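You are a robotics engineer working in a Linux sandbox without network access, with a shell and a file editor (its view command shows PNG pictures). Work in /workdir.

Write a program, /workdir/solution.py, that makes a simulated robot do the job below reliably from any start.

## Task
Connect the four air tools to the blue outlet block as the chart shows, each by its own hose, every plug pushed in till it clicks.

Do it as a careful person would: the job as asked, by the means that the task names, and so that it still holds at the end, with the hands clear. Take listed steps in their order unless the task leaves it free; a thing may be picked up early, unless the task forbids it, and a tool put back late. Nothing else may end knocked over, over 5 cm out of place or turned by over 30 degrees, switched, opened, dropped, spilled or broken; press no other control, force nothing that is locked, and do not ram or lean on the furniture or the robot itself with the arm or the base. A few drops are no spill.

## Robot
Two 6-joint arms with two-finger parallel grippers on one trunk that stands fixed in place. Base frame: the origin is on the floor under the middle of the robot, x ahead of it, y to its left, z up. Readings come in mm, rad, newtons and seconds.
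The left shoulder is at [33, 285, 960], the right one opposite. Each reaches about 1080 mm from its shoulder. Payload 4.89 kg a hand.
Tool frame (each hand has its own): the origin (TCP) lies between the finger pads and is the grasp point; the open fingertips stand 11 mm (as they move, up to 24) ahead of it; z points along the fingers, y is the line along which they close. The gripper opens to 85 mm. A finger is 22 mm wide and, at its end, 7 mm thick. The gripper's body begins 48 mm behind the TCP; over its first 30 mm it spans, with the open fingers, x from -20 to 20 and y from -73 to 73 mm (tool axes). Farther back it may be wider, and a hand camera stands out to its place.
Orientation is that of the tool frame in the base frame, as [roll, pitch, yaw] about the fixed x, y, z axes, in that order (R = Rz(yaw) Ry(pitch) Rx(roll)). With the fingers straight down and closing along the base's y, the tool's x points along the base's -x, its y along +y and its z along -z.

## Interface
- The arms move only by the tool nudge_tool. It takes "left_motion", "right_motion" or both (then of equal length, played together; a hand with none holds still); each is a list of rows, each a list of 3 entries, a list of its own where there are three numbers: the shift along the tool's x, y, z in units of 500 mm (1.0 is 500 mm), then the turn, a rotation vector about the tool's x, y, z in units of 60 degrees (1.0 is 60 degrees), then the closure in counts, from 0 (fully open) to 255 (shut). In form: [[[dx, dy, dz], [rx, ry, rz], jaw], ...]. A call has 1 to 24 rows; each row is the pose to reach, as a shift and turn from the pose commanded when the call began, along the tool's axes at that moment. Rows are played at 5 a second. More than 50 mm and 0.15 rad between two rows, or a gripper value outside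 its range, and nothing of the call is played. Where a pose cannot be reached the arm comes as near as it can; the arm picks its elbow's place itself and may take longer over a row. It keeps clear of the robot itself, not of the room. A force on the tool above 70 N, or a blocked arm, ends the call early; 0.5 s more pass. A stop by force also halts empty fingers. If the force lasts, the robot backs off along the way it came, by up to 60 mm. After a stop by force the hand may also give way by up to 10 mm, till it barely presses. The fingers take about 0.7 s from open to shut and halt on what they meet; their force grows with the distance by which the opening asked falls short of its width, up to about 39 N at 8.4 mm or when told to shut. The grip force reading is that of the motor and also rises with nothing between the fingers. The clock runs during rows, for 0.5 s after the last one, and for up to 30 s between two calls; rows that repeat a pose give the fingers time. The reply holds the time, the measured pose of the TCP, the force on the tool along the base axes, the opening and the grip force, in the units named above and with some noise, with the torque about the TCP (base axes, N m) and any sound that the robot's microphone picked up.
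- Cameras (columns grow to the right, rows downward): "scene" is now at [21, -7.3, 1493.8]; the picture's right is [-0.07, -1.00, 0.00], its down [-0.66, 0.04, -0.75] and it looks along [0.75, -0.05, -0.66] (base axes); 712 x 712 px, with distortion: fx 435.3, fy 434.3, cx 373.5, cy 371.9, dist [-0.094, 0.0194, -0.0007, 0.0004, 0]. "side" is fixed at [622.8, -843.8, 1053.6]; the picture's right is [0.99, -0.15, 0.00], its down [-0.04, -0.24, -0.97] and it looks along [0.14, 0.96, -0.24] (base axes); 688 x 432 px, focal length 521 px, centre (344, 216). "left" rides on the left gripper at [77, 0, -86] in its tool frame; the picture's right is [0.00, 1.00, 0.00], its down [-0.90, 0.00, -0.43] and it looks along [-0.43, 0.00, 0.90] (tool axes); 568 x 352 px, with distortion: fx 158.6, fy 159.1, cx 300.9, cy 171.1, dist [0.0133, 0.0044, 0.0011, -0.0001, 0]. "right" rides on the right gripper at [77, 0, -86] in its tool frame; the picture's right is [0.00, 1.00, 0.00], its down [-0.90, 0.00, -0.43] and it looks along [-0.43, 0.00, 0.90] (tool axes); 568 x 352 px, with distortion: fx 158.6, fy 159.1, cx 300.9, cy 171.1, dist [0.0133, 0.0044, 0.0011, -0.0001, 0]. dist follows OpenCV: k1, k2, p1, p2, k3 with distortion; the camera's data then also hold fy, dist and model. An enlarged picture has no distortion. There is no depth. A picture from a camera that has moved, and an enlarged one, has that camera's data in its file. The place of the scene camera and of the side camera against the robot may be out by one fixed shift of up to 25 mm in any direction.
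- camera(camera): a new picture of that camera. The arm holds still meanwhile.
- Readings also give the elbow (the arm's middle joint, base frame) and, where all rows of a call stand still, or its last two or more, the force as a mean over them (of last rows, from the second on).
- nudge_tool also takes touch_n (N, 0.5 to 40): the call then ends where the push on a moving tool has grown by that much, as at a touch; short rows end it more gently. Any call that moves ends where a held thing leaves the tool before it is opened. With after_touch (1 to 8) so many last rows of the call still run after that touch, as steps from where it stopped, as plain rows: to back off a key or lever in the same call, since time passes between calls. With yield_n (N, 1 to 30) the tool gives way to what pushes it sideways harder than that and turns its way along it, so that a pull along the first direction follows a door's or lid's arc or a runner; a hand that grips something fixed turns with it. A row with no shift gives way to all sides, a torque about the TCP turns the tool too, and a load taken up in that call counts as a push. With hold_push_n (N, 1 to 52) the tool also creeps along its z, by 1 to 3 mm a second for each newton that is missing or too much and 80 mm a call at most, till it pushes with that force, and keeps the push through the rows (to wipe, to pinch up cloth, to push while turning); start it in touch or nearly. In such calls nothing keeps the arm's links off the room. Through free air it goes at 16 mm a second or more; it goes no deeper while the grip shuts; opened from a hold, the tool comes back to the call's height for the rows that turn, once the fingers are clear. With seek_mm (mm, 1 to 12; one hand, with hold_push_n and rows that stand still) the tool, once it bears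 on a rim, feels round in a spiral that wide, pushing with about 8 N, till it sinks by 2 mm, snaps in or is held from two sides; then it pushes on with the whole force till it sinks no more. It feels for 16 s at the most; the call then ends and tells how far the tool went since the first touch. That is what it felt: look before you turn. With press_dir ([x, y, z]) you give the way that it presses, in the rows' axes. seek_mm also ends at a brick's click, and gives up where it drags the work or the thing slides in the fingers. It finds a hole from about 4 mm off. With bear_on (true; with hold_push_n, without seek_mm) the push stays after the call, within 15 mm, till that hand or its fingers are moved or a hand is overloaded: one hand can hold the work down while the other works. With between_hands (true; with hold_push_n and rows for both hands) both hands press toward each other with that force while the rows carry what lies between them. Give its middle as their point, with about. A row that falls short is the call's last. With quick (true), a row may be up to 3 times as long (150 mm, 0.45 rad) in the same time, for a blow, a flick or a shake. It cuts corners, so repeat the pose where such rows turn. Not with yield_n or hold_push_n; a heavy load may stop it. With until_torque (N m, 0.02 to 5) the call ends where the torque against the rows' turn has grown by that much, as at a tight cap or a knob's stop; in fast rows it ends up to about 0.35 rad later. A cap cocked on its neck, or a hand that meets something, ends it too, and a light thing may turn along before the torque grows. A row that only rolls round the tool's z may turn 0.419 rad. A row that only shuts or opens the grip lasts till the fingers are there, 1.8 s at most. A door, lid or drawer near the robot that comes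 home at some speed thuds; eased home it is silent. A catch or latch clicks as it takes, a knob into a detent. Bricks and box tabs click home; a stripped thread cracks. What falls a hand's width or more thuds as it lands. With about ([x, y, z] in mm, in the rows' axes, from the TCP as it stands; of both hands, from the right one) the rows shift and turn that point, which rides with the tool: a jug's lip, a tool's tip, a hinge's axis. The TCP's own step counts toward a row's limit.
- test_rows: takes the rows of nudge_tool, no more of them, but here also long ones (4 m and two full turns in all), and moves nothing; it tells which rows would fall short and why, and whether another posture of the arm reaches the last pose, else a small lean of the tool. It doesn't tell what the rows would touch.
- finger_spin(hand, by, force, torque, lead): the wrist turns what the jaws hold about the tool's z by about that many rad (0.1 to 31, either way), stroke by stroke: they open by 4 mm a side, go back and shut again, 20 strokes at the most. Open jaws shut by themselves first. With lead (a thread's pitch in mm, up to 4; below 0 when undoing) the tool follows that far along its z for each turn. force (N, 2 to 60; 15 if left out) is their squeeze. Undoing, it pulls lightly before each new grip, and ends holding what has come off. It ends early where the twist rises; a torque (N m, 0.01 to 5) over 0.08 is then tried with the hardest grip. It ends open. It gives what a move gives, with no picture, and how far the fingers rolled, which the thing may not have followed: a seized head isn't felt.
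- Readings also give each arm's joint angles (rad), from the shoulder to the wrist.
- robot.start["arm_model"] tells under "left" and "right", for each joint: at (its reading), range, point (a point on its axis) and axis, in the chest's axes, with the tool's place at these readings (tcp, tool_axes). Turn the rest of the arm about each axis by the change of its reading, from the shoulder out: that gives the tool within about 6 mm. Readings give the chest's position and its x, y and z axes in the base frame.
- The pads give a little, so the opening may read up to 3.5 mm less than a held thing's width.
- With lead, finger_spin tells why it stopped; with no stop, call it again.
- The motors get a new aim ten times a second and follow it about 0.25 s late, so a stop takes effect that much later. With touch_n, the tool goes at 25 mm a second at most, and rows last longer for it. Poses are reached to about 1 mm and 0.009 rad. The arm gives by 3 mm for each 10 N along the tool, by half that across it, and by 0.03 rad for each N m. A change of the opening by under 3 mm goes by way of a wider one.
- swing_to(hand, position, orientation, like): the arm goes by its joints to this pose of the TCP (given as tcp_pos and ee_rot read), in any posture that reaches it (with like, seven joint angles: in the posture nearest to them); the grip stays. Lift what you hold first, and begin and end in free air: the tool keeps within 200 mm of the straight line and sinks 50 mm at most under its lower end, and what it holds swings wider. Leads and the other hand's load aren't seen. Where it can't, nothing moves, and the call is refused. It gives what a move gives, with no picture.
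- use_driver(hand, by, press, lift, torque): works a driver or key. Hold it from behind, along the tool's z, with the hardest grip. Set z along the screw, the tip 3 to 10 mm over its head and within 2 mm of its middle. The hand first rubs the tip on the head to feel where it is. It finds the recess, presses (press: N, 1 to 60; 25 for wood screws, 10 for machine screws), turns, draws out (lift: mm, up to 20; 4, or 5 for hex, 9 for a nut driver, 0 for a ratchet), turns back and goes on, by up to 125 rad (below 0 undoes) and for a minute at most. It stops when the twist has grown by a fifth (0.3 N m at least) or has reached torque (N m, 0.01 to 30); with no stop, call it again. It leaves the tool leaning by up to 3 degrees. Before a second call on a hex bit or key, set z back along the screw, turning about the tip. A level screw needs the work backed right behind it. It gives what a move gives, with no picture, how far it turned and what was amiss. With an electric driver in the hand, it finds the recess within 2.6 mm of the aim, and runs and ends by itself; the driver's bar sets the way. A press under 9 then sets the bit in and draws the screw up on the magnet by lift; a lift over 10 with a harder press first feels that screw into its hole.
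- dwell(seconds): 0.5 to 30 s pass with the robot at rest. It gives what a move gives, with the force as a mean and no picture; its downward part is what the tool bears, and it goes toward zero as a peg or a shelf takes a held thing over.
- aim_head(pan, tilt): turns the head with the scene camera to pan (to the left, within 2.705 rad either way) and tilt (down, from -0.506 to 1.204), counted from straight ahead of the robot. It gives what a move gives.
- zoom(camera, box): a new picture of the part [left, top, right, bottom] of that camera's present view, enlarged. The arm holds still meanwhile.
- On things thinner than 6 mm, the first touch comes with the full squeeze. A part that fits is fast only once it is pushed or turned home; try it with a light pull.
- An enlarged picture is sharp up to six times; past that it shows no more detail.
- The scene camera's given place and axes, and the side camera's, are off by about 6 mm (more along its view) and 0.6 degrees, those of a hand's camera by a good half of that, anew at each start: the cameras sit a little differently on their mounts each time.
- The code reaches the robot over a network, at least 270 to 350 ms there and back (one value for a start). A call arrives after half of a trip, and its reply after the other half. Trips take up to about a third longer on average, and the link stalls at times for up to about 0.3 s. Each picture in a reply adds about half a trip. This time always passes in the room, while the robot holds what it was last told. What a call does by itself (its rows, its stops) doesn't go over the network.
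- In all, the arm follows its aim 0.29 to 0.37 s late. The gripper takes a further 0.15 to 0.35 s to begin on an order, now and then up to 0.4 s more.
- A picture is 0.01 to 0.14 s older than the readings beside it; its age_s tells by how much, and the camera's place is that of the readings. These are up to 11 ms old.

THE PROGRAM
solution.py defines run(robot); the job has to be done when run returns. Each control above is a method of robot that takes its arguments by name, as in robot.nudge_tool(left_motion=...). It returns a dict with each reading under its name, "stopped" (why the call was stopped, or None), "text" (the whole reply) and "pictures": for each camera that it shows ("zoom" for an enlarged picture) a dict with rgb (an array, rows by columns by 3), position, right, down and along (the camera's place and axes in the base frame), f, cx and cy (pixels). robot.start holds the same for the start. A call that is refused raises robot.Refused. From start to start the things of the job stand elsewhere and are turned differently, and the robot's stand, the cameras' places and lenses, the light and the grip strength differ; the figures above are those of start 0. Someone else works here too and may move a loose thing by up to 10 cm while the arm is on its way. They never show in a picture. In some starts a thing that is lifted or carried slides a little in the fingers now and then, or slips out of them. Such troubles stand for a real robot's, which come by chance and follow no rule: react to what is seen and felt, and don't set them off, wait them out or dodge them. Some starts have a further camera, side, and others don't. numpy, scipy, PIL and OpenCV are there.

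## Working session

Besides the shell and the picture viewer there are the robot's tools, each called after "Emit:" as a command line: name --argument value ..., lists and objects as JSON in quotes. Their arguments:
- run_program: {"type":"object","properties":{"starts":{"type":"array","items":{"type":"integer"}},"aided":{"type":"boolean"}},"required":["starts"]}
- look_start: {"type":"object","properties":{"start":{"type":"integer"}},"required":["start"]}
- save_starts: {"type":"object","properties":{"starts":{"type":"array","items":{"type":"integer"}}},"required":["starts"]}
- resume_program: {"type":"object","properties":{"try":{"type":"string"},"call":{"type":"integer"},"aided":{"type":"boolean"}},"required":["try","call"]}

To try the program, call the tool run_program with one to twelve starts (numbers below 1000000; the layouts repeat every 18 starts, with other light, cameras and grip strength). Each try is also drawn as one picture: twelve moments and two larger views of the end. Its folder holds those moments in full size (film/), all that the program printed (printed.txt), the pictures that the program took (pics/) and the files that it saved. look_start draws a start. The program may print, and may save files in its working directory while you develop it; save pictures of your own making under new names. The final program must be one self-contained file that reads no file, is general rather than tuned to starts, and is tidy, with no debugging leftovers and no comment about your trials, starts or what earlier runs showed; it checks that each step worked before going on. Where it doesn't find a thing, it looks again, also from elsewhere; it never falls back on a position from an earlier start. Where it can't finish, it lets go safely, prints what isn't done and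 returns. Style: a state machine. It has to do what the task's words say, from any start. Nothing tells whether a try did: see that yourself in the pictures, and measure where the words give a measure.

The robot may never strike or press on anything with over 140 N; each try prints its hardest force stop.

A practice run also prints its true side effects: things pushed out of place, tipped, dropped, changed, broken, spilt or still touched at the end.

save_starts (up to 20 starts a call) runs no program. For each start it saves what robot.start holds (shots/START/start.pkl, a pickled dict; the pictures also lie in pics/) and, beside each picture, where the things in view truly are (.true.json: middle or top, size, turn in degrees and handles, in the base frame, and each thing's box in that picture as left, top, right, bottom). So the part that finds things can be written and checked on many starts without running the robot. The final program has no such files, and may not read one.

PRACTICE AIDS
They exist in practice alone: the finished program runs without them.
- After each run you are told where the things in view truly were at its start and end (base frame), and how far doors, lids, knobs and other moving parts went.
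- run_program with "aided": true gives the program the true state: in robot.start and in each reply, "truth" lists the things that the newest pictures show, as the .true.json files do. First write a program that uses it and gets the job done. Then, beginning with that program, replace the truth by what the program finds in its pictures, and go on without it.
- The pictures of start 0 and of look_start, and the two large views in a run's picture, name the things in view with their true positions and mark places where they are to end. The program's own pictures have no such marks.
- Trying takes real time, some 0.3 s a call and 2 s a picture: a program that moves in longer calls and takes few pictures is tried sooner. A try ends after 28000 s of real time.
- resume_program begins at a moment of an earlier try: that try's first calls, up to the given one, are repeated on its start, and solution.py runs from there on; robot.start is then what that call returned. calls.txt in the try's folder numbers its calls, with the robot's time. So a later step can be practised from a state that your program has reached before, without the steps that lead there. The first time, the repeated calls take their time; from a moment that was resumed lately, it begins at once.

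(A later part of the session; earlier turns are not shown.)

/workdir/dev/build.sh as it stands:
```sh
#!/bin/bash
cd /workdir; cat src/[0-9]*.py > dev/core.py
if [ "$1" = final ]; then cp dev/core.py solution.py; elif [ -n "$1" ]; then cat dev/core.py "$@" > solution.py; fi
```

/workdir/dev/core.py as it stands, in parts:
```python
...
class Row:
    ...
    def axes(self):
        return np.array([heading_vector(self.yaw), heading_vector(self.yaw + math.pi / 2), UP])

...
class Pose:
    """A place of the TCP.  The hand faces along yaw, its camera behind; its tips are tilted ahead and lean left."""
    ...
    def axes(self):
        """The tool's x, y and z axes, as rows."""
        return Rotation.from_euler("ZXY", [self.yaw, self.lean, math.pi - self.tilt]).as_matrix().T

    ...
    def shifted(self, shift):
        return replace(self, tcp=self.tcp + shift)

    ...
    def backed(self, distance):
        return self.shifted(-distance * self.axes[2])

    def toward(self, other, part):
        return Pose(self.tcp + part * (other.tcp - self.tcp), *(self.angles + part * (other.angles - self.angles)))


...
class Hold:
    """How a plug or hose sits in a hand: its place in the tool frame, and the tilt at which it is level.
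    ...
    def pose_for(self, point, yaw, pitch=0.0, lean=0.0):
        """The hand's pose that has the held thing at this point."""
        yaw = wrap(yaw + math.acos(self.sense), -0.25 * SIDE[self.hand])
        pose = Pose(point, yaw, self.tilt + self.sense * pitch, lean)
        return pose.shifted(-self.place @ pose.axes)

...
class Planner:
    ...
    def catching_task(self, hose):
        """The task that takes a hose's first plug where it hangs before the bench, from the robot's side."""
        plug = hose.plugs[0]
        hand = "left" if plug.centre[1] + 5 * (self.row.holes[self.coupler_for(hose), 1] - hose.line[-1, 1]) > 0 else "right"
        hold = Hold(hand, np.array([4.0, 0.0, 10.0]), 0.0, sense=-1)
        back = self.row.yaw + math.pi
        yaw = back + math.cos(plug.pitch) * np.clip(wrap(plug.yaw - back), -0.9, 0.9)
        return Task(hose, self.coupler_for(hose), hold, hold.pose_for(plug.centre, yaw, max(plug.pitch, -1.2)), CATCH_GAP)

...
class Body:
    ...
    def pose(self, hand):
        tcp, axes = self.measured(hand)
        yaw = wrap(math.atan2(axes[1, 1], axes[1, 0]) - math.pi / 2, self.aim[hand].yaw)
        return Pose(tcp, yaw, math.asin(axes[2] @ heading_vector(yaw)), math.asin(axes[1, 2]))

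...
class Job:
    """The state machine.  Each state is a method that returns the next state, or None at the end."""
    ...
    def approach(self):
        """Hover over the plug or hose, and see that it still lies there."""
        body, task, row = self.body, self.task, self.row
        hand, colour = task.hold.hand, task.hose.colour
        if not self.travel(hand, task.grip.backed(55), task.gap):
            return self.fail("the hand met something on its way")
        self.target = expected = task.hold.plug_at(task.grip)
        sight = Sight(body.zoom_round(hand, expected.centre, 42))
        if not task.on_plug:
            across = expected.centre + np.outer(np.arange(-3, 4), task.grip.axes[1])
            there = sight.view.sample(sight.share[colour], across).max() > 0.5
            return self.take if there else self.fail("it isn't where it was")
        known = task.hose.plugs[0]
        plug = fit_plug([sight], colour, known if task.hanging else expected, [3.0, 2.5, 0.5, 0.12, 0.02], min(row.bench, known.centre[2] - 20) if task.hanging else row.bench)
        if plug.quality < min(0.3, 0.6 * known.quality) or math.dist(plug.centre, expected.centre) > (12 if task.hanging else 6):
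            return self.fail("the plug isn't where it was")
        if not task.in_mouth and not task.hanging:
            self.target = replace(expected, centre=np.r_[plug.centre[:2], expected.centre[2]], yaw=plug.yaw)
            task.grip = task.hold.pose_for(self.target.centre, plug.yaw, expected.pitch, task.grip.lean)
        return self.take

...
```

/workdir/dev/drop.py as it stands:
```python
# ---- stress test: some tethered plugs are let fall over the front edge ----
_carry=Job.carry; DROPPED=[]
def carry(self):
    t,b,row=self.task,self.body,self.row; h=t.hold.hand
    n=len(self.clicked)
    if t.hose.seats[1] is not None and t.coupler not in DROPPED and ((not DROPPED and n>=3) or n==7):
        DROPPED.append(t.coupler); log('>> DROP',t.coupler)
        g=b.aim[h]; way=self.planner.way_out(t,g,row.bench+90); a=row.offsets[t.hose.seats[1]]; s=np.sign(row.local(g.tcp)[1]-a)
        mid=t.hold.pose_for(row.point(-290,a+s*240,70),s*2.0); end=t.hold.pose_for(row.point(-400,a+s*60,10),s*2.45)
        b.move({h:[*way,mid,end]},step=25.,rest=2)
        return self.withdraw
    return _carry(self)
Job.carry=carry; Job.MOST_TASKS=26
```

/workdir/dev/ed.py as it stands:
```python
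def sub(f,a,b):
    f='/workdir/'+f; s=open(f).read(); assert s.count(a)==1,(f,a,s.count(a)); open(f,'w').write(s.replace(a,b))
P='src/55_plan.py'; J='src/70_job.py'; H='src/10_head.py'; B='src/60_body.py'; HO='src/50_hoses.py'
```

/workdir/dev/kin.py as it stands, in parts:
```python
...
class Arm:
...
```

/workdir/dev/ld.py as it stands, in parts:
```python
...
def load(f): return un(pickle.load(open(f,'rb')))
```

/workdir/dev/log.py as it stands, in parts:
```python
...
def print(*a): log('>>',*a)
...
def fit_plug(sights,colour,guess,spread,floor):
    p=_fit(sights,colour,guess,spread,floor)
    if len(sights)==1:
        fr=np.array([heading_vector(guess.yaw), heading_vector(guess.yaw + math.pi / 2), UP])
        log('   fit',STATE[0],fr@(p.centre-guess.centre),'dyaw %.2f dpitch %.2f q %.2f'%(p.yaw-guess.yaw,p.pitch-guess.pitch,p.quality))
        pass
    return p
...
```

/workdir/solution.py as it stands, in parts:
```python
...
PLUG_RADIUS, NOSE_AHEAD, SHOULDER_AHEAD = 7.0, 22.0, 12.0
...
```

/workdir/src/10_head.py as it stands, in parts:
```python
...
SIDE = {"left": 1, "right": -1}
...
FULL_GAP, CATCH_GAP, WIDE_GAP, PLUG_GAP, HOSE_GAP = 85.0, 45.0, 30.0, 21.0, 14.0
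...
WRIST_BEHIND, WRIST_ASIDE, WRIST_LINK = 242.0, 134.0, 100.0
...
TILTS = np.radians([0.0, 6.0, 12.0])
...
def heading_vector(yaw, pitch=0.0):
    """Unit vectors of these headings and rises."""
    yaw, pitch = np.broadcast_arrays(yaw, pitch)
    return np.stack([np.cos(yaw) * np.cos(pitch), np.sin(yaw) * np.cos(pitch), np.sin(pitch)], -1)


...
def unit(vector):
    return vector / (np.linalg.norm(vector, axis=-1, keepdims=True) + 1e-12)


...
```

```bash
cd /workdir/dev; export OMP_NUM_THREADS=1; ./build.sh; cat st.py; cat > t28.py <<'E'
from st import *
from kin import Arm
import pickle
d=pickle.load(open('../shots/0/start.pkl','rb'))
ch=np.array(d['chest position'])
arms={h:Arm(d['arm_model'][h],ch) for h in SIDE}
sh={h:ch+np.array(d['arm_model'][h]['point'][0]) for h in SIDE}
np.set_printoptions(precision=2,suppress=True,linewidth=200)
print(arms['left'].rng, arms['left'].pt, arms['left'].ax, arms['left'].at)
def ext(hand,pose,new):
    along = pose.axes[2]
    wrist = pose.tcp - WRIST_BEHIND * along - sh[hand]
    swing = math.atan2(wrist[1], wrist[0]) + SIDE[hand] * math.asin(WRIST_ASIDE / math.hypot(*wrist[:2]))
    outward = heading_vector(swing)
    if new: arm = wrist - WRIST_LINK * unit(np.cross(along, heading_vector(swing + math.pi / 2)))
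    else:
        link = unit(np.cross(heading_vector(swing + math.pi / 2), along))
        arm = wrist - math.copysign(WRIST_LINK, link @ outward) * link
    return math.hypot(arm @ outward, arm[2]), pose.yaw-swing
def ik(hand,pose):
    A=arms[hand]; q=A.at.copy(); p0=Pose(A.tcp.copy())
    for s in np.linspace(0,1,12)[1:]:
        p=p0.toward(pose,s); q,e=A.ik(p.tcp,p.axes.T,q)
    return q,e
rng=np.random.default_rng(0)
for i in range(24):
    hand=rng.choice(list(SIDE)); pose=Pose(np.array([rng.uniform(780,900),rng.uniform(-400,400),765]),rng.uniform(-2,2),rng.choice(TILTS),rng.choice([0,0,.26,-.26]))
    q,e=ik(hand,pose)
    print(hand,pose.tcp.round(),pose.angles,'old %.0f new %.0f'%(ext(hand,pose,0)[0],ext(hand,pose,1)[0]),'elbow %.2f e %.1f'%(q[3],e),'roll %.2f %.2f'%(ext(hand,pose,1)[1],q[6]))
E
python t28.py
```

```text
import pickle,numpy as np
from core import *
np.set_printoptions(precision=1,suppress=True,linewidth=200)
CON={'yellow':[1,5],'blue':[4,7],'red':[0,3],'green':[2,6]}
SH={'left':np.array([33,285,960.]),'right':np.array([33,-285,960.])}
def states(f='states.pkl'):
    out=[]
    for s in pickle.load(open(f,'rb')):
        out.append(dict(name=s['name'],row=Row(*s['row']),hoses=[Hose(c,l,[Plug(*p) for p in ps],se) for c,l,ps,se in s['hoses']],task=s['task']))
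    return out
[[-2.97  2.97]
 [-1.66  1.95]
 [ 0.    0.  ]
 [ 0.03  2.86]
 [-1.15  4.76]
 [-2.97  2.97]
 [-3.05  3.05]] [[  60.   420.   959.9]
 [  32.8  284.7  959.9]
 [  32.8  284.7  959.9]
 [  72.6  410.3 1384.7]
 [ 454.7  333.4 1342.6]
 [ 429.6  208.9 1342.6]
 [ 527.7  189.2 1242.6]] [[ 0.    0.   -1.  ]
 [ 0.2   0.98  0.  ]
 [ 0.    0.    0.  ]
 [ 0.2   0.98  0.  ]
 [-0.2  -0.98  0.  ]
 [ 0.98 -0.2   0.  ]
 [ 0.    0.    1.  ]] [0.2  0.03 0.   1.64 1.68 1.57 0.2 ]
right [ 812. -367.  765.] [-1.93  0.1   0.  ] old 655 new 655 elbow 1.28 e 0.0 roll -1.86 1.86
right [890.  85. 765.] [0.92 0.1  0.26] old 864 new 864 elbow 0.03 e 330.2 roll 0.58 -0.57
right [ 878. -398.  765.] [1.43 0.21 0.26] old 768 new 768 elbow 0.70 e 0.0 roll 1.63 -1.62
left [ 868. -259.  765.] [1.45 0.   0.26] old 1005 new 1005 elbow 0.03 e 966.7 roll 2.00 2.10
left [ 831. -377.  765.] [-1.5  0.   0. ] old 1002 new 1002 elbow 1.89 e 897.2 roll -0.82 -0.82
right [858.  92. 765.] [-0.47  0.1  -0.26] old 883 new 883 elbow 0.03 e 931.7 roll -0.95 1.16
right [862. 120. 765.] [0.75 0.21 0.26] old 821 new 821 elbow 0.03 e 59.6 roll 0.38 -0.33
left [796. 177. 765.] [0.1 0.1 0. ] old 642 new 642 elbow 1.34 e 0.0 roll 0.25 0.25
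left [887. 347. 765.] [-0.57  0.1   0.26] old 671 new 671 elbow 1.21 e 0.0 roll -0.60 -0.63
right [819.  75. 765.] [-0.65  0.21  0.  ] old 781 new 781 elbow 0.59 e 0.0 roll -1.13 1.12
left [807.  99. 765.] [-1.66  0.21  0.  ] old 689 new 689 elbow 1.13 e 0.0 roll -1.49 -1.48
right [ 874. -209.  765.] [1.51 0.   0.  ] old 732 new 732 elbow 0.92 e 0.0 roll 1.41 -1.41
right [798. -40. 765.] [1.19 0.1  0.26] old 746 new 746 elbow 0.84 e 0.0 roll 0.94 -0.95
left [786. -76. 765.] [-1.21  0.21  0.  ] old 730 new 730 elbow 0.93 e 0.0 roll -0.80 -0.79
right [816. 138. 765.] [-1.2   0.1  -0.26] old 903 new 903 elbow 0.03 e 909.0 roll -1.71 1.86
right [ 824. -316.  765.] [ 0.52  0.21 -0.26] old 595 new 595 elbow 1.51 e 0.0 roll 0.52 -0.56
left [895.  -0. 765.] [-0.3   0.1  -0.26] old 792 new 792 elbow 0.50 e 0.0 roll -0.05 -0.02
right [899. 359. 765.] [-0.16  0.21 -0.26] old 1058 new 1058 elbow 1.72 e 923.7 roll -0.86 0.84
left [844. 229. 765.] [-0.34  0.1   0.  ] old 671 new 671 elbow 1.21 e 0.0 roll -0.28 -0.28
right [865. 346. 765.] [-1.54  0.    0.26] old 960 new 960 elbow 1.69 e 828.8 roll -2.21 2.20
right [ 896. -388.  765.] [1.45 0.21 0.  ] old 721 new 721 elbow 0.98 e 0.0 roll 1.64 -1.64
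right [ 895. -281.  765.] [ 1.89  0.1  -0.26] old 681 new 681 elbow 1.17 e 0.0 roll 1.94 -1.93
left [ 838. -214.  765.] [1.21 0.21 0.  ] old 913 new 913 elbow 0.03 e 979.0 roll 1.81 2.02
right [812.  31. 765.] [-0.23  0.   -0.26] old 815 new 815 elbow 0.15 e 0.0 roll -0.67 0.69
```

```bash
cd /workdir/dev; export OMP_NUM_THREADS=1; cat > t29.py <<'E'
exec(open('t28.py').read().split('rng=np')[0].replace("print(arms","(arms"))
def cam(eye,yaw,tilt):
    p=Pose(np.array(eye,float),yaw,tilt); return p.shifted(-np.array([77,0,-86.])@p.axes)
for fx in (783,883):
  for y in (300,135):
    for ch_ in Job.OTHER_PLACES:
        pose=cam(np.add([fx-420,y,740+130],ch_),0,math.radians(25)); q,e=ik('left',pose); print(fx,y,pose.tcp.round(),q,'%.1f'%e)
  for y in (350,200,50,-50,-150):
    for z,p in ((560,-1.2),(650,-1.0),(720,-0.5)):
        hold=Hold('left',np.array([4,0,10.]),0.,-1); pose=hold.pose_for(np.array([fx-275,y,z]),math.pi,p); q,e=ik('left',pose); P=arms['left'].fk(q)[2]; print('catch',fx,y,z,q,'%.1f'%e,'elbow',P[3].round(),'wrist',P[5].round())
E
python t29.py
```

```text
783 300 [469. 300. 825.] [-0.05  0.22  0.    2.62  3.27  1.55 -0.04] 0.0
783 300 [439. 345. 855.] [-0.22 -0.02  0.    2.71  3.11  1.48 -0.2 ] 0.0
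783 300 [489. 280. 895.] [0.02 0.01 0.   2.49 2.93 1.58 0.02] 0.0
783 300 [409. 310. 935.] [-0.1  -0.4   0.    2.63  2.66  1.53 -0.09] 0.0
783 135 [469. 135. 825.] [0.42 0.34 0.   2.37 3.11 1.75 0.39] 0.0
783 135 [439. 180. 855.] [0.34 0.15 0.   2.5  3.07 1.71 0.31] 0.0
783 135 [489. 115. 895.] [0.45 0.2  0.   2.25 2.85 1.75 0.41] 0.0
783 135 [409. 145. 935.] [ 0.47 -0.08  0.    2.4   2.72  1.76  0.43] 0.0
catch 783 350 560 [-0.32  1.85  0.    2.08  4.76  1.27 -0.12] 138.0 elbow [450. 542. 841.] wrist [224. 333. 566.]
catch 783 350 650 [-0.28  1.5   0.    2.41  4.76  1.33 -0.16] 50.2 elbow [469. 532. 989.] wrist [243. 334. 707.]
catch 783 350 720 [-0.2   0.7   0.    2.57  3.77  1.48 -0.18] 0.0 elbow [ 331.  467. 1284.] wrist [304. 333. 896.]
catch 783 200 560 [0.35 1.69 0.   1.94 4.76 1.89 0.13] 17.1 elbow [454. 270. 909.] wrist [238. 213. 563.]
catch 783 200 650 [0.32 1.34 0.   2.26 4.58 1.84 0.18] 0.0 elbow [ 450.  283. 1058.] wrist [245. 218. 707.]
catch 783 200 720 [0.24 0.69 0.   2.41 3.59 1.69 0.21] 0.0 elbow [ 321.  348. 1288.] wrist [305. 221. 896.]
catch 783 50 560 [0.73 1.59 0.   1.72 4.4  2.24 0.31] 0.0 elbow [373. 132. 953.] wrist [240.  81. 566.]
catch 783 50 650 [0.69 1.23 0.   2.03 4.13 2.14 0.42] 0.0 elbow [ 365.  160. 1102.] wrist [249.  91. 713.]
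catch 783 50 720 [0.57 0.72 0.   2.15 3.3  1.83 0.51] 0.0 elbow [ 293.  263. 1279.] wrist [314.  99. 901.]
catch 783 -50 560 [0.88 1.57 0.   1.52 4.11 2.37 0.41] 0.0 elbow [325.  88. 961.] wrist [241. -10. 570.]
catch 783 -50 650 [0.84 1.22 0.   1.82 3.84 2.25 0.55] 0.0 elbow [ 319.  117. 1107.] wrist [252.   2. 718.]
catch 783 -50 720 [0.72 0.79 0.   1.92 3.09 1.89 0.66] 0.0 elbow [ 281.  216. 1260.] wrist [321.  11. 905.]
catch 783 -150 560 [0.99 1.6  0.   1.26 3.81 2.46 0.5 ] 0.0 elbow [288.  61. 949.] wrist [ 243. -102.  573.]
catch 783 -150 650 [0.96 1.25 0.   1.57 3.55 2.33 0.65] 0.0 elbow [ 287.   86. 1094.] wrist [255. -89. 723.]
catch 783 -150 720 [0.84 0.88 0.   1.65 2.88 1.94 0.78] 0.0 elbow [ 273.  171. 1231.] wrist [328. -80. 909.]
883 300 [569. 300. 825.] [-0.03  0.36  0.    2.35  3.15  1.56 -0.03] 0.0
883 300 [539. 345. 855.] [-0.16  0.2   0.    2.45  3.08  1.5  -0.14] 0.0
883 300 [589. 280. 895.] [0.01 0.21 0.   2.24 2.89 1.58 0.01] 0.0
883 300 [509. 310. 935.] [-0.07 -0.08  0.    2.42  2.77  1.54 -0.06] 0.0
883 135 [569. 135. 825.] [0.34 0.46 0.   2.15 3.02 1.71 0.31] 0.0
883 135 [539. 180. 855.] [0.26 0.3  0.   2.28 3.01 1.68 0.24] 0.0
883 135 [589. 115. 895.] [0.36 0.35 0.   2.03 2.8  1.72 0.33] 0.0
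883 135 [509. 145. 935.] [0.36 0.11 0.   2.22 2.74 1.72 0.33] 0.0
catch 883 350 560 [-0.21  1.67  0.    1.91  4.76  1.38 -0.08] 3.4 elbow [475. 501. 917.] wrist [338. 342. 562.]
catch 883 350 650 [-0.19  1.31  0.    2.22  4.52  1.41 -0.11] 0.0 elbow [ 464.  492. 1069.] wrist [344. 339. 706.]
catch 883 350 720 [-0.15  0.7   0.    2.3   3.5   1.5  -0.13] 0.0 elbow [ 333.  454. 1284.] wrist [404. 337. 896.]
catch 883 200 560 [0.25 1.62 0.   1.79 4.59 1.81 0.09] 0.0 elbow [469. 307. 941.] wrist [338. 209. 562.]
catch 883 200 650 [0.24 1.26 0.   2.09 4.33 1.77 0.13] 0.0 elbow [ 452.  318. 1090.] wrist [345. 213. 706.]
catch 883 200 720 [0.19 0.73 0.   2.17 3.39 1.66 0.17] 0.0 elbow [ 337.  359. 1277.] wrist [404. 217. 896.]
catch 883 50 560 [0.59 1.58 0.   1.56 4.28 2.11 0.24] 0.0 elbow [410. 179. 956.] wrist [339.  73. 564.]
catch 883 50 650 [0.56 1.23 0.   1.85 4.01 2.03 0.33] 0.0 elbow [ 396.  201. 1101.] wrist [347.  82. 710.]
catch 883 50 720 [0.47 0.79 0.   1.93 3.18 1.79 0.42] 0.0 elbow [ 327.  276. 1258.] wrist [411.  91. 899.]
catch 883 -50 560 [0.74 1.59 0.   1.35 4.03 2.25 0.32] 0.0 elbow [369. 128. 951.] wrist [340. -19. 567.]
catch 883 -50 650 [0.71 1.25 0.   1.65 3.76 2.15 0.44] 0.0 elbow [ 360.  151. 1094.] wrist [349.  -8. 713.]
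catch 883 -50 720 [0.62 0.87 0.   1.72 3.   1.85 0.56] 0.0 elbow [ 320.  227. 1235.] wrist [416.   3. 902.]
catch 883 -150 560 [0.86 1.65 0.   1.06 3.75 2.35 0.4 ] 0.0 elbow [331.  95. 926.] wrist [ 341. -111.  569.]
catch 883 -150 650 [0.83 1.31 0.   1.39 3.5  2.24 0.54] 0.0 elbow [ 331.  112. 1071.] wrist [352. -99. 717.]
catch 883 -150 720 [0.74 0.97 0.   1.45 2.81 1.9  0.67] 0.0 elbow [ 315.  180. 1200.] wrist [422. -88. 905.]
```

```bash
cd /workdir/dev; export OMP_NUM_THREADS=1; cat > t29.py <<'E'
exec(open('t28.py').read().split('rng=np')[0].replace("print(arms","(arms"))
for fx in (783,833):
  for y in (400,285,200,50):
    for z in (520,600):
      out=[]
      for p in (-0.7,-0.8,-0.9,-1.0):
        hold=Hold('left',np.array([4,0,10.]),0.,-1); pose=hold.pose_for(np.array([fx-280,y,z]),math.pi,p)
        r=[]
        for b in (0,55):
            q,e=ik('left',pose.backed(b)); r.append('%.2f%s'%(q[4],'' if e<1 else '!'))
        out.append('/'.join(r))
      P=arms['left'].fk(q)[2]; print('catch',fx,y,z,*out,'elbow',P[3].round(),'wrist',P[5].round())
E
python t29.py
```

```text
catch 783 400 520 4.50/4.63 4.64/4.76! 4.76/4.76! 4.76!/4.76! elbow [372. 667. 812.] wrist [190. 353. 617.]
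catch 783 400 600 4.48/4.60 4.64/4.76! 4.76!/4.76! 4.76!/4.76! elbow [383. 676. 854.] wrist [184. 348. 703.]
catch 783 285 520 4.43/4.54 4.57/4.70 4.69/4.76! 4.76!/4.76! elbow [476. 411. 873.] wrist [188. 285. 607.]
catch 783 285 600 4.39/4.48 4.55/4.67 4.69/4.76! 4.76!/4.76! elbow [485. 410. 942.] wrist [186. 285. 688.]
catch 783 200 520 4.26/4.33 4.39/4.48 4.51/4.61 4.62/4.72 elbow [450. 255. 928.] wrist [194. 221. 607.]
catch 783 200 600 4.21/4.25 4.36/4.42 4.49/4.58 4.62/4.71 elbow [ 449.  255. 1009.] wrist [194. 221. 687.]
catch 783 50 520 3.87/3.89 3.99/4.01 4.10/4.13 4.20/4.23 elbow [358. 119. 994.] wrist [199.  97. 615.]
catch 783 50 600 3.81/3.79 3.94/3.93 4.06/4.07 4.18/4.19 elbow [ 347.  130. 1078.] wrist [199.  97. 695.]
catch 833 400 520 4.33/4.44 4.48/4.61 4.60/4.75 4.72/4.76! elbow [427. 619. 881.] wrist [244. 370. 609.]
catch 833 400 600 4.29/4.37 4.45/4.57 4.60/4.75 4.73/4.76! elbow [433. 623. 953.] wrist [243. 370. 690.]
catch 833 285 520 4.28/4.37 4.42/4.53 4.54/4.67 4.66/4.76! elbow [483. 411. 915.] wrist [243. 285. 605.]
catch 833 285 600 4.22/4.29 4.38/4.48 4.53/4.65 4.66/4.76! elbow [484. 411. 995.] wrist [243. 285. 685.]
catch 833 200 520 4.14/4.20 4.27/4.36 4.40/4.49 4.51/4.61 elbow [461. 279. 951.] wrist [244. 218. 606.]
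catch 833 200 600 4.08/4.11 4.23/4.29 4.37/4.45 4.50/4.60 elbow [ 455.  281. 1034.] wrist [244. 218. 686.]
catch 833 50 520 3.80/3.82 3.92/3.96 4.04/4.08 4.15/4.19 elbow [382. 145. 998.] wrist [247.  91. 612.]
catch 833 50 600 3.74/3.73 3.87/3.88 4.00/4.02 4.12/4.15 elbow [ 369.  155. 1081.] wrist [247.  91. 692.]
```

```bash
cd /workdir/dev; export OMP_NUM_THREADS=1; cat > e6.py <<'E'
from ed import *
sub(P,"max(plug.pitch, -1.2)), CATCH_GAP)","max(plug.pitch, -0.75)), CATCH_GAP)")
sub(J,"""        plug = fit_plug([sight], colour, known if task.hanging else expected, [3.0, 2.5, 0.5, 0.12, 0.02], min(row.bench, known.centre[2] - 20) if task.hanging else row.bench)
        if plug.quality < min(0.3, 0.6 * known.quality) or math.dist(plug.centre, expected.centre) > (12 if task.hanging else 6):
""","""        guess, leeway = (known, 12) if task.hanging else (expected, 6)
        plug = fit_plug([sight], colour, guess, [3.0, 2.5, 0.5, 0.12, 0.02], min(row.bench, guess.centre[2] - PLUG_RADIUS))
        if plug.quality < min(0.3, 0.6 * known.quality) or math.dist(plug.centre, expected.centre) > leeway:
""")
E
PYTHONPATH=. python e6.py; ./build.sh dev/log.py dev/drop.py; python -c "import ast;ast.parse(open('../solution.py').read())"; df -h /workdir | tail -1; du -sh ../runs
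```

```text
/dev/vda        252G  2.9G   79G   4% /
1.3G	../runs
```

Emit:
run_program --starts '[72,73,74,75,76,78,80,82,83,84,85,86]'

```text
start 72: the program ran to its end; ended at 1124 s after 521 calls; force stops 0; side effects: none; picture: runs/019_start72/film.png
truly, at the start (base frame, mm): yellow air hose middle [849.0, -77.0, 743.0]; yellow plug middle [812.0, 159.0, 747.0], turned 72.0 degrees; yellow plug middle [865.0, -316.0, 747.0], turned 56.0 degrees; blue air hose middle [711.0, -135.0, 743.0]; blue plug middle [696.0, 105.0, 747.0], turned 33.0 degrees; blue plug middle [727.0, -374.0, 747.0], turned 107.0 degrees; red air hose middle [861.0, 81.0, 743.0]; red plug middle [834.0, 320.0, 747.0], turned 107.0 degrees; red plug middle [889.0, -157.0, 747.0], turned 114.0 degrees; green air hose middle [788.0, -8.0, 743.0]; green plug middle [729.0, 224.0, 747.0], turned 159.0 degrees; green plug middle [848.0, -241.0, 747.0], turned 143.0 degrees
truly, at the end (base frame, mm): yellow air hose middle [760.0, -9.0, 761.0]; yellow plug middle [871.0, 119.0, 785.0], turned 96.0 degrees; yellow plug middle [870.0, -115.0, 786.0], turned 82.0 degrees; blue air hose middle [754.0, -158.0, 762.0]; blue plug middle [871.0, -65.0, 785.0], turned -37.0 degrees; blue plug middle [869.0, -265.0, 785.0], turned 66.0 degrees; red air hose middle [757.0, 102.0, 761.0]; red plug middle [871.0, 185.0, 785.0], turned -81.0 degrees; red plug middle [870.0, -15.0, 785.0], turned -90.0 degrees; green air hose middle [757.0, -78.0, 764.0]; green plug middle [871.0, 35.0, 785.0], turned -91.0 degrees; green plug middle [871.0, -200.0, 785.0], turned 163.0 degrees
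clicked 8 tasks 21 extra {1: 3, 2: 4, 6: 2, 3: 4} real 1042

start 73: the program ran to its end; ended at 714 s after 355 calls; force stops 0; side effects: none; picture: runs/019_start73/film.png
truly, at the start (base frame, mm): yellow air hose middle [685.0, 102.0, 743.0]; yellow plug middle [680.0, 342.0, 747.0], turned 29.0 degrees; yellow plug middle [690.0, -137.0, 747.0], turned 58.0 degrees; blue air hose middle [608.0, -71.0, 743.0]; blue plug middle [595.0, 168.0, 747.0], turned 53.0 degrees; blue plug middle [622.0, -311.0, 747.0], turned 86.0 degrees; red air hose middle [779.0, 134.0, 743.0]; red plug middle [803.0, 372.0, 747.0], turned 112.0 degrees; red plug middle [755.0, -105.0, 747.0], turned 119.0 degrees; green air hose middle [635.0, 149.0, 743.0]; green plug middle [642.0, 389.0, 747.0], turned 129.0 degrees; green plug middle [628.0, -90.0, 747.0], turned 126.0 degrees; scrap tray middle [788.0, -500.0, 755.0], turned -90.0 degrees
truly, at the end (base frame, mm): yellow air hose middle [658.0, 52.0, 759.0]; yellow plug middle [771.0, 170.0, 784.0], turned -62.0 degrees; yellow plug middle [770.0, -65.0, 784.0], turned -162.0 degrees; blue air hose middle [660.0, -91.0, 761.0]; blue plug middle [770.0, -14.0, 785.0], turned 15.0 degrees; blue plug middle [770.0, -214.0, 785.0], turned -100.0 degrees; red air hose middle [684.0, 140.0, 762.0]; red plug middle [771.0, 235.0, 786.0], turned 94.0 degrees; red plug middle [770.0, 34.0, 785.0], turned 92.0 degrees; green air hose middle [661.0, -42.0, 763.0]; green plug middle [771.0, 84.0, 785.0], turned -16.0 degrees; green plug middle [771.0, -150.0, 784.0], turned -91.0 degrees; clamp flange middle [748.0, -700.0, 861.0], turned -90.0 degrees; clogged brush middle [748.0, -700.0, 844.0],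 turned -90.0 degrees; scrap tray middle [788.0, -500.0, 755.0], turned -90.0 degrees
clicked 8 tasks 13 extra {6: 2, 0: 3} real 672

start 74: the program ran to its end; ended at 1082 s after 541 calls; force stops 0; side effects: none; picture: runs/019_start74/film.png
truly, at the start (base frame, mm): yellow air hose middle [806.0, 91.0, 748.0]; yellow plug middle [786.0, 330.0, 747.0], turned -175.0 degrees; yellow plug middle [856.0, -142.0, 747.0], turned 16.0 degrees; blue air hose middle [764.0, 129.0, 743.0]; blue plug middle [842.0, 354.0, 747.0], turned -61.0 degrees; blue plug middle [711.0, -104.0, 747.0], turned -45.0 degrees; red air hose middle [845.0, 67.0, 747.0]; red plug middle [888.0, 303.0, 747.0], turned 169.0 degrees; red plug middle [810.0, -171.0, 747.0], turned -11.0 degrees; green air hose middle [708.0, -50.0, 743.0]; green plug middle [733.0, 188.0, 747.0], turned 139.0 degrees; green plug middle [683.0, -289.0, 747.0], turned 129.0 degrees
truly, at the end (base frame, mm): yellow air hose middle [758.0, 52.0, 761.0]; yellow plug middle [871.0, 170.0, 785.0], turned -81.0 degrees; yellow plug middle [870.0, -65.0, 784.0], turned 95.0 degrees; blue air hose middle [764.0, -145.0, 762.0]; blue plug middle [871.0, -15.0, 785.0], turned -87.0 degrees; blue plug middle [870.0, -216.0, 784.0], turned -176.0 degrees; red air hose middle [755.0, 139.0, 762.0]; red plug middle [871.0, 235.0, 785.0], turned 88.0 degrees; red plug middle [870.0, 35.0, 784.0], turned 92.0 degrees; green air hose middle [758.0, -40.0, 763.0]; green plug middle [870.0, 84.0, 785.0], turned 73.0 degrees; green plug middle [871.0, -150.0, 785.0], turned 92.0 degrees; clamp flange middle [848.0, -700.0, 861.0], turned -90.0 degrees; clogged brush middle [848.0, -700.0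, 844.0], turned -90.0 degrees
clicked 8 tasks 21 extra {6: 1, 4: 10, 1: 2} real 1004

start 75: the program ran to its end; ended at 843 s after 391 calls; force stops 0; side effects: none; picture: runs/019_start75/film.png
truly, at the start (base frame, mm): yellow air hose middle [748.0, -201.0, 744.0]; yellow plug middle [687.0, 30.0, 747.0], turned -164.0 degrees; yellow plug middle [801.0, -435.0, 747.0], turned 16.0 degrees; blue air hose middle [601.0, -171.0, 743.0]; blue plug middle [596.0, 69.0, 747.0], turned 31.0 degrees; blue plug middle [607.0, -411.0, 747.0], turned 105.0 degrees; red air hose middle [781.0, 72.0, 748.0]; red plug middle [846.0, 302.0, 747.0], turned 160.0 degrees; red plug middle [718.0, -158.0, 748.0], turned -26.0 degrees; green air hose middle [735.0, -133.0, 743.0]; green plug middle [745.0, 104.0, 747.0], turned 171.0 degrees; green plug middle [697.0, -369.0, 747.0], turned -176.0 degrees
truly, at the end (base frame, mm): yellow air hose middle [673.0, -79.0, 766.0]; yellow plug middle [771.0, 70.0, 785.0], turned -91.0 degrees; yellow plug middle [770.0, -166.0, 785.0], turned 95.0 degrees; blue air hose middle [672.0, -173.0, 762.0]; blue plug middle [770.0, -115.0, 784.0], turned 73.0 degrees; blue plug middle [771.0, -314.0, 785.0], turned 117.0 degrees; red air hose middle [663.0, 39.0, 761.0]; red plug middle [771.0, 135.0, 785.0], turned 89.0 degrees; red plug middle [770.0, -65.0, 784.0], turned 133.0 degrees; green air hose middle [660.0, -128.0, 759.0]; green plug middle [770.0, -15.0, 784.0], turned 84.0 degrees; green plug middle [771.0, -250.0, 784.0], turned 160.0 degrees; scrap tray middle [788.0, -600.0, 755.0], turned -90.0 degrees
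clicked 8 tasks 15 extra {6: 2, 3: 2, 1: 3} real 803

start 76: the program ran to its end; ended at 710 s after 330 calls; force stops 0; side effects: none; picture: runs/019_start76/film.png
truly, at the start (base frame, mm): yellow air hose middle [667.0, -78.0, 745.0]; yellow plug middle [643.0, 159.0, 748.0], turned -75.0 degrees; yellow plug middle [653.0, -316.0, 747.0], turned 169.0 degrees; blue air hose middle [636.0, 5.0, 743.0]; blue plug middle [682.0, 241.0, 747.0], turned 69.0 degrees; blue plug middle [599.0, -232.0, 747.0], turned 89.0 degrees; red air hose middle [752.0, 25.0, 743.0]; red plug middle [784.0, 263.0, 747.0], turned 77.0 degrees; red plug middle [735.0, -214.0, 747.0], turned 115.0 degrees; green air hose middle [689.0, -49.0, 744.0]; green plug middle [604.0, 172.0, 747.0], turned -68.0 degrees; green plug middle [722.0, -283.0, 747.0], turned -8.0 degrees
truly, at the end (base frame, mm): yellow air hose middle [664.0, -2.0, 762.0]; yellow plug middle [771.0, 120.0, 785.0], turned 82.0 degrees; yellow plug middle [771.0, -115.0, 785.0], turned 151.0 degrees; blue air hose middle [669.0, -122.0, 768.0]; blue plug middle [770.0, -64.0, 785.0], turned -55.0 degrees; blue plug middle [770.0, -265.0, 785.0], turned 132.0 degrees; red air hose middle [667.0, 44.0, 769.0]; red plug middle [771.0, 184.0, 785.0], turned -89.0 degrees; red plug middle [770.0, -16.0, 784.0], turned 96.0 degrees; green air hose middle [661.0, -94.0, 761.0]; green plug middle [771.0, 35.0, 785.0], turned -74.0 degrees; green plug middle [771.0, -200.0, 785.0], turned -90.0 degrees; clamp flange middle [748.0, -750.0, 861.0], turned -90.0 degrees; scrap tray middle [788.0, -550.0, 755.0], turned -90.0 degrees; clogged brush middle [748.0, -750.0, 844.0], turned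 -90.0 degrees
clicked 8 tasks 12 extra {6: 2, 0: 2} real 665

start 78: the program ran to its end; ended at 790 s after 375 calls; force stops 0; side effects: none; picture: runs/019_start78/film.png
truly, at the start (base frame, mm): yellow air hose middle [820.0, -155.0, 743.0]; yellow plug middle [809.0, 84.0, 747.0], turned 31.0 degrees; yellow plug middle [830.0, -395.0, 747.0], turned 59.0 degrees; blue air hose middle [664.0, -121.0, 743.0]; blue plug middle [653.0, 118.0, 747.0], turned 32.0 degrees; blue plug middle [676.0, -361.0, 747.0], turned 106.0 degrees; red air hose middle [750.0, 47.0, 743.0]; red plug middle [750.0, 287.0, 747.0], turned 118.0 degrees; red plug middle [752.0, -193.0, 747.0], turned 125.0 degrees; green air hose middle [694.0, 33.0, 743.0]; green plug middle [705.0, 273.0, 747.0], turned 143.0 degrees; green plug middle [683.0, -206.0, 747.0], turned 133.0 degrees
truly, at the end (base frame, mm): yellow air hose middle [723.0, 28.0, 760.0]; yellow plug middle [821.0, 120.0, 785.0], turned -90.0 degrees; yellow plug middle [821.0, -115.0, 785.0], turned 176.0 degrees; blue air hose middle [704.0, -167.0, 761.0]; blue plug middle [821.0, -65.0, 785.0], turned -90.0 degrees; blue plug middle [821.0, -265.0, 785.0], turned -154.0 degrees; red air hose middle [706.0, 76.0, 759.0]; red plug middle [820.0, 185.0, 784.0], turned -46.0 degrees; red plug middle [821.0, -15.0, 785.0], turned 137.0 degrees; green air hose middle [708.0, -82.0, 764.0]; green plug middle [821.0, 35.0, 785.0], turned 14.0 degrees; green plug middle [821.0, -200.0, 784.0], turned -137.0 degrees; clamp flange middle [798.0, -750.0, 861.0], turned -90.0 degrees; scrap tray middle [838.0, -550.0, 755.0], turned -90.0 degrees; clogged brush middle [798.0, -750.0,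 844.0], turned -90.0 degrees
clicked 8 tasks 16 extra {4: 2, 1: 6} real 756

start 80: the program ran to its end; ended at 1286 s after 603 calls; force stops 0; side effects: none; picture: runs/019_start80/film.png
truly, at the start (base frame, mm): yellow air hose middle [760.0, 2.0, 744.0]; yellow plug middle [738.0, 240.0, 747.0], turned 174.0 degrees; yellow plug middle [782.0, -236.0, 747.0], turned -4.0 degrees; blue air hose middle [722.0, 163.0, 743.0]; blue plug middle [728.0, 402.0, 747.0], turned -13.0 degrees; blue plug middle [752.0, -70.0, 748.0], turned -68.0 degrees; red air hose middle [758.0, 43.0, 743.0]; red plug middle [776.0, 281.0, 747.0], turned -154.0 degrees; red plug middle [737.0, -195.0, 747.0], turned 175.0 degrees; green air hose middle [627.0, 87.0, 743.0]; green plug middle [613.0, 327.0, 747.0], turned 149.0 degrees; green plug middle [641.0, -152.0, 747.0], turned 139.0 degrees; scrap tray middle [788.0, -450.0, 755.0], turned -90.0 degrees
truly, at the end (base frame, mm): yellow air hose middle [688.0, 132.0, 766.0]; yellow plug middle [771.0, 219.0, 785.0], turned 92.0 degrees; yellow plug middle [771.0, -15.0, 785.0], turned 6.0 degrees; blue air hose middle [687.0, -90.0, 792.0]; blue plug middle [769.0, 34.0, 785.0], turned -91.0 degrees; blue plug middle [771.0, -165.0, 785.0], turned 93.0 degrees; red air hose middle [702.0, 131.0, 770.0]; red plug middle [771.0, 285.0, 785.0], turned -88.0 degrees; red plug middle [770.0, 84.0, 785.0], turned 92.0 degrees; green air hose middle [657.0, 19.0, 763.0]; green plug middle [771.0, 135.0, 785.0], turned -106.0 degrees; green plug middle [770.0, -99.0, 785.0], turned 64.0 degrees; clamp flange middle [748.0, -650.0, 861.0], turned -90.0 degrees; clogged brush middle [748.0, -650.0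, 844.0], turned -90.0 degrees; scrap tray middle [788.0, -450.0, 755.0], turned -90.0 degrees
clicked 8 tasks 25 extra {4: 3, 1: 2, 0: 1, 7: 11} real 1211

start 82: the program ran to its end; ended at 922 s after 411 calls; force stops 0; side effects: none; picture: runs/019_start82/film.png
truly, at the start (base frame, mm): yellow air hose middle [749.0, -79.0, 744.0]; yellow plug middle [698.0, 152.0, 747.0], turned -71.0 degrees; yellow plug middle [804.0, -310.0, 747.0], turned -11.0 degrees; blue air hose middle [755.0, 24.0, 744.0]; blue plug middle [719.0, 259.0, 747.0], turned 177.0 degrees; blue plug middle [813.0, -207.0, 747.0], turned 12.0 degrees; red air hose middle [736.0, -92.0, 748.0]; red plug middle [761.0, 147.0, 747.0], turned -9.0 degrees; red plug middle [706.0, -330.0, 747.0], turned 174.0 degrees; green air hose middle [730.0, 54.0, 743.0]; green plug middle [777.0, 288.0, 747.0], turned -139.0 degrees; green plug middle [688.0, -181.0, 747.0], turned 157.0 degrees
truly, at the end (base frame, mm): yellow air hose middle [707.0, -3.0, 764.0]; yellow plug middle [820.0, 120.0, 785.0], turned -92.0 degrees; yellow plug middle [820.0, -115.0, 784.0], turned 94.0 degrees; blue air hose middle [708.0, -167.0, 764.0]; blue plug middle [821.0, -66.0, 785.0], turned 84.0 degrees; blue plug middle [821.0, -265.0, 785.0], turned -174.0 degrees; red air hose middle [704.0, 79.0, 761.0]; red plug middle [821.0, 185.0, 784.0], turned -89.0 degrees; red plug middle [821.0, -15.0, 785.0], turned -90.0 degrees; green air hose middle [783.0, -93.0, 766.0]; green plug middle [821.0, 35.0, 785.0], turned 88.0 degrees; green plug middle [821.0, -200.0, 784.0], turned 89.0 degrees; clamp flange middle [798.0, -750.0, 861.0], turned -90.0 degrees
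clicked 8 tasks 18 extra {7: 1, 1: 2, 6: 7} real 890

start 83: the program ran to its end; ended at 798 s after 383 calls; force stops 0; side effects: none; picture: runs/019_start83/film.png
truly, at the start (base frame, mm): yellow air hose middle [702.0, 192.0, 743.0]; yellow plug middle [717.0, 431.0, 747.0], turned 64.0 degrees; yellow plug middle [703.0, -47.0, 747.0], turned 115.0 degrees; blue air hose middle [667.0, -4.0, 743.0]; blue plug middle [661.0, 235.0, 747.0], turned 35.0 degrees; blue plug middle [673.0, -244.0, 747.0], turned 102.0 degrees; red air hose middle [719.0, 82.0, 744.0]; red plug middle [660.0, 312.0, 747.0], turned -65.0 degrees; red plug middle [744.0, -155.0, 747.0], turned 10.0 degrees; green air hose middle [615.0, 142.0, 743.0]; green plug middle [604.0, 382.0, 747.0], turned 149.0 degrees; green plug middle [627.0, -97.0, 747.0], turned 139.0 degrees
truly, at the end (base frame, mm): yellow air hose middle [661.0, 139.0, 760.0]; yellow plug middle [770.0, 270.0, 784.0], turned 0.0 degrees; yellow plug middle [770.0, 35.0, 784.0], turned -146.0 degrees; blue air hose middle [672.0, 20.0, 772.0]; blue plug middle [771.0, 85.0, 785.0], turned 91.0 degrees; blue plug middle [771.0, -115.0, 784.0], turned 137.0 degrees; red air hose middle [665.0, 214.0, 762.0]; red plug middle [770.0, 335.0, 784.0], turned -74.0 degrees; red plug middle [770.0, 135.0, 784.0], turned 95.0 degrees; green air hose middle [666.0, 94.0, 762.0]; green plug middle [771.0, 185.0, 784.0], turned -53.0 degrees; green plug middle [771.0, -50.0, 785.0], turned 19.0 degrees; clamp flange middle [748.0, -600.0, 861.0], turned -90.0 degrees; clogged brush middle [748.0, -600.0, 844.0], turned -90.0 degrees; scrap tray middle [788.0, -400.0, 755.0], turned -90.0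 degrees
clicked 8 tasks 14 extra {0: 3, 4: 3} real 806

start 84: the program ran to its end; ended at 1225 s after 558 calls; force stops 0; side effects: none; picture: runs/019_start84/film.png
truly, at the start (base frame, mm): yellow air hose middle [773.0, -6.0, 746.0]; yellow plug middle [743.0, 232.0, 747.0], turned 2.0 degrees; yellow plug middle [804.0, -244.0, 747.0], turned -174.0 degrees; blue air hose middle [661.0, 7.0, 747.0]; blue plug middle [636.0, 245.0, 747.0], turned 4.0 degrees; blue plug middle [696.0, -230.0, 747.0], turned -166.0 degrees; red air hose middle [791.0, 75.0, 743.0]; red plug middle [834.0, 310.0, 747.0], turned -59.0 degrees; red plug middle [744.0, -159.0, 747.0], turned -167.0 degrees; green air hose middle [676.0, -13.0, 743.0]; green plug middle [691.0, 226.0, 747.0], turned -176.0 degrees; green plug middle [653.0, -251.0, 747.0], turned 165.0 degrees
truly, at the end (base frame, mm): yellow air hose middle [718.0, 83.0, 761.0]; yellow plug middle [821.0, 220.0, 785.0], turned -90.0 degrees; yellow plug middle [820.0, -16.0, 785.0], turned -89.0 degrees; blue air hose middle [724.0, -20.0, 763.0]; blue plug middle [821.0, 35.0, 785.0], turned -92.0 degrees; blue plug middle [820.0, -164.0, 785.0], turned -91.0 degrees; red air hose middle [733.0, 166.0, 764.0]; red plug middle [821.0, 285.0, 785.0], turned -90.0 degrees; red plug middle [820.0, 85.0, 786.0], turned -81.0 degrees; green air hose middle [712.0, 10.0, 771.0]; green plug middle [820.0, 135.0, 785.0], turned 73.0 degrees; green plug middle [821.0, -99.0, 785.0], turned 89.0 degrees; clamp flange middle [798.0, -650.0, 861.0], turned -90.0 degrees; clogged brush middle [798.0, -650.0, 844.0], turned -90.0 degrees; scrap tray middle [838.0, -450.0, 755.0], turned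 -90.0 degrees
clicked 8 tasks 25 extra {4: 1, 7: 1, 6: 2, 3: 11, 0: 2} real 1134

start 85: the program ran to its end; ended at 711 s after 336 calls; force stops 0; side effects: none; picture: runs/019_start85/film.png
truly, at the start (base frame, mm): yellow air hose middle [810.0, -67.0, 743.0]; yellow plug middle [809.0, 173.0, 747.0], turned 28.0 degrees; yellow plug middle [810.0, -307.0, 747.0], turned 57.0 degrees; blue air hose middle [652.0, -56.0, 743.0]; blue plug middle [643.0, 183.0, 747.0], turned 32.0 degrees; blue plug middle [661.0, -296.0, 747.0], turned 106.0 degrees; red air hose middle [778.0, 88.0, 743.0]; red plug middle [764.0, 327.0, 747.0], turned 122.0 degrees; red plug middle [793.0, -151.0, 747.0], turned 128.0 degrees; green air hose middle [697.0, -63.0, 743.0]; green plug middle [690.0, 177.0, 747.0], turned 147.0 degrees; green plug middle [703.0, -302.0, 747.0], turned 137.0 degrees
truly, at the end (base frame, mm): yellow air hose middle [709.0, 58.0, 762.0]; yellow plug middle [821.0, 170.0, 785.0], turned -90.0 degrees; yellow plug middle [820.0, -65.0, 784.0], turned 137.0 degrees; blue air hose middle [711.0, -92.0, 761.0]; blue plug middle [821.0, -15.0, 784.0], turned 29.0 degrees; blue plug middle [821.0, -215.0, 785.0], turned -174.0 degrees; red air hose middle [713.0, 111.0, 761.0]; red plug middle [821.0, 235.0, 785.0], turned -8.0 degrees; red plug middle [821.0, 34.0, 785.0], turned 93.0 degrees; green air hose middle [707.0, -34.0, 763.0]; green plug middle [821.0, 85.0, 785.0], turned 41.0 degrees; green plug middle [820.0, -150.0, 786.0], turned -86.0 degrees; clamp flange middle [798.0, -700.0, 861.0], turned -90.0 degrees; clogged brush middle [798.0, -700.0, 844.0], turned -90.0 degrees; scrap tray middle [838.0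, -500.0, 755.0], turned -90.0 degrees
clicked 8 tasks 13 extra {6: 2, 1: 3} real 675

start 86: the program ran to its end; ended at 791 s after 386 calls; force stops 0; side effects: none; picture: runs/019_start86/film.png
truly, at the start (base frame, mm): yellow air hose middle [808.0, -35.0, 743.0]; yellow plug middle [775.0, 202.0, 747.0], turned 36.0 degrees; yellow plug middle [842.0, -273.0, 747.0], turned 65.0 degrees; blue air hose middle [747.0, 39.0, 743.0]; blue plug middle [755.0, 279.0, 747.0], turned 28.0 degrees; blue plug middle [740.0, -201.0, 747.0], turned 102.0 degrees; red air hose middle [854.0, 56.0, 743.0]; red plug middle [869.0, 295.0, 747.0], turned 115.0 degrees; red plug middle [839.0, -184.0, 747.0], turned 121.0 degrees; green air hose middle [709.0, 40.0, 743.0]; green plug middle [722.0, 280.0, 747.0], turned 143.0 degrees; green plug middle [697.0, -199.0, 747.0], turned 133.0 degrees; scrap tray middle [888.0, -400.0, 755.0], turned -90.0 degrees
truly, at the end (base frame, mm): yellow air hose middle [762.0, 167.0, 766.0]; yellow plug middle [871.0, 270.0, 785.0], turned 14.0 degrees; yellow plug middle [871.0, 35.0, 785.0], turned 132.0 degrees; blue air hose middle [763.0, 17.0, 764.0]; blue plug middle [871.0, 85.0, 785.0], turned -51.0 degrees; blue plug middle [871.0, -115.0, 784.0], turned 171.0 degrees; red air hose middle [769.0, 210.0, 769.0]; red plug middle [871.0, 334.0, 785.0], turned 92.0 degrees; red plug middle [871.0, 135.0, 785.0], turned 111.0 degrees; green air hose middle [761.0, 72.0, 761.0]; green plug middle [871.0, 185.0, 785.0], turned -1.0 degrees; green plug middle [871.0, -50.0, 784.0], turned 155.0 degrees; clamp flange middle [848.0, -600.0, 861.0], turned -90.0 degrees; clogged brush middle [848.0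, -600.0, 844.0], turned -90.0 degrees
clicked 8 tasks 15 extra {3: 1, 5: 2, 7: 1, 0: 3} real 764
```

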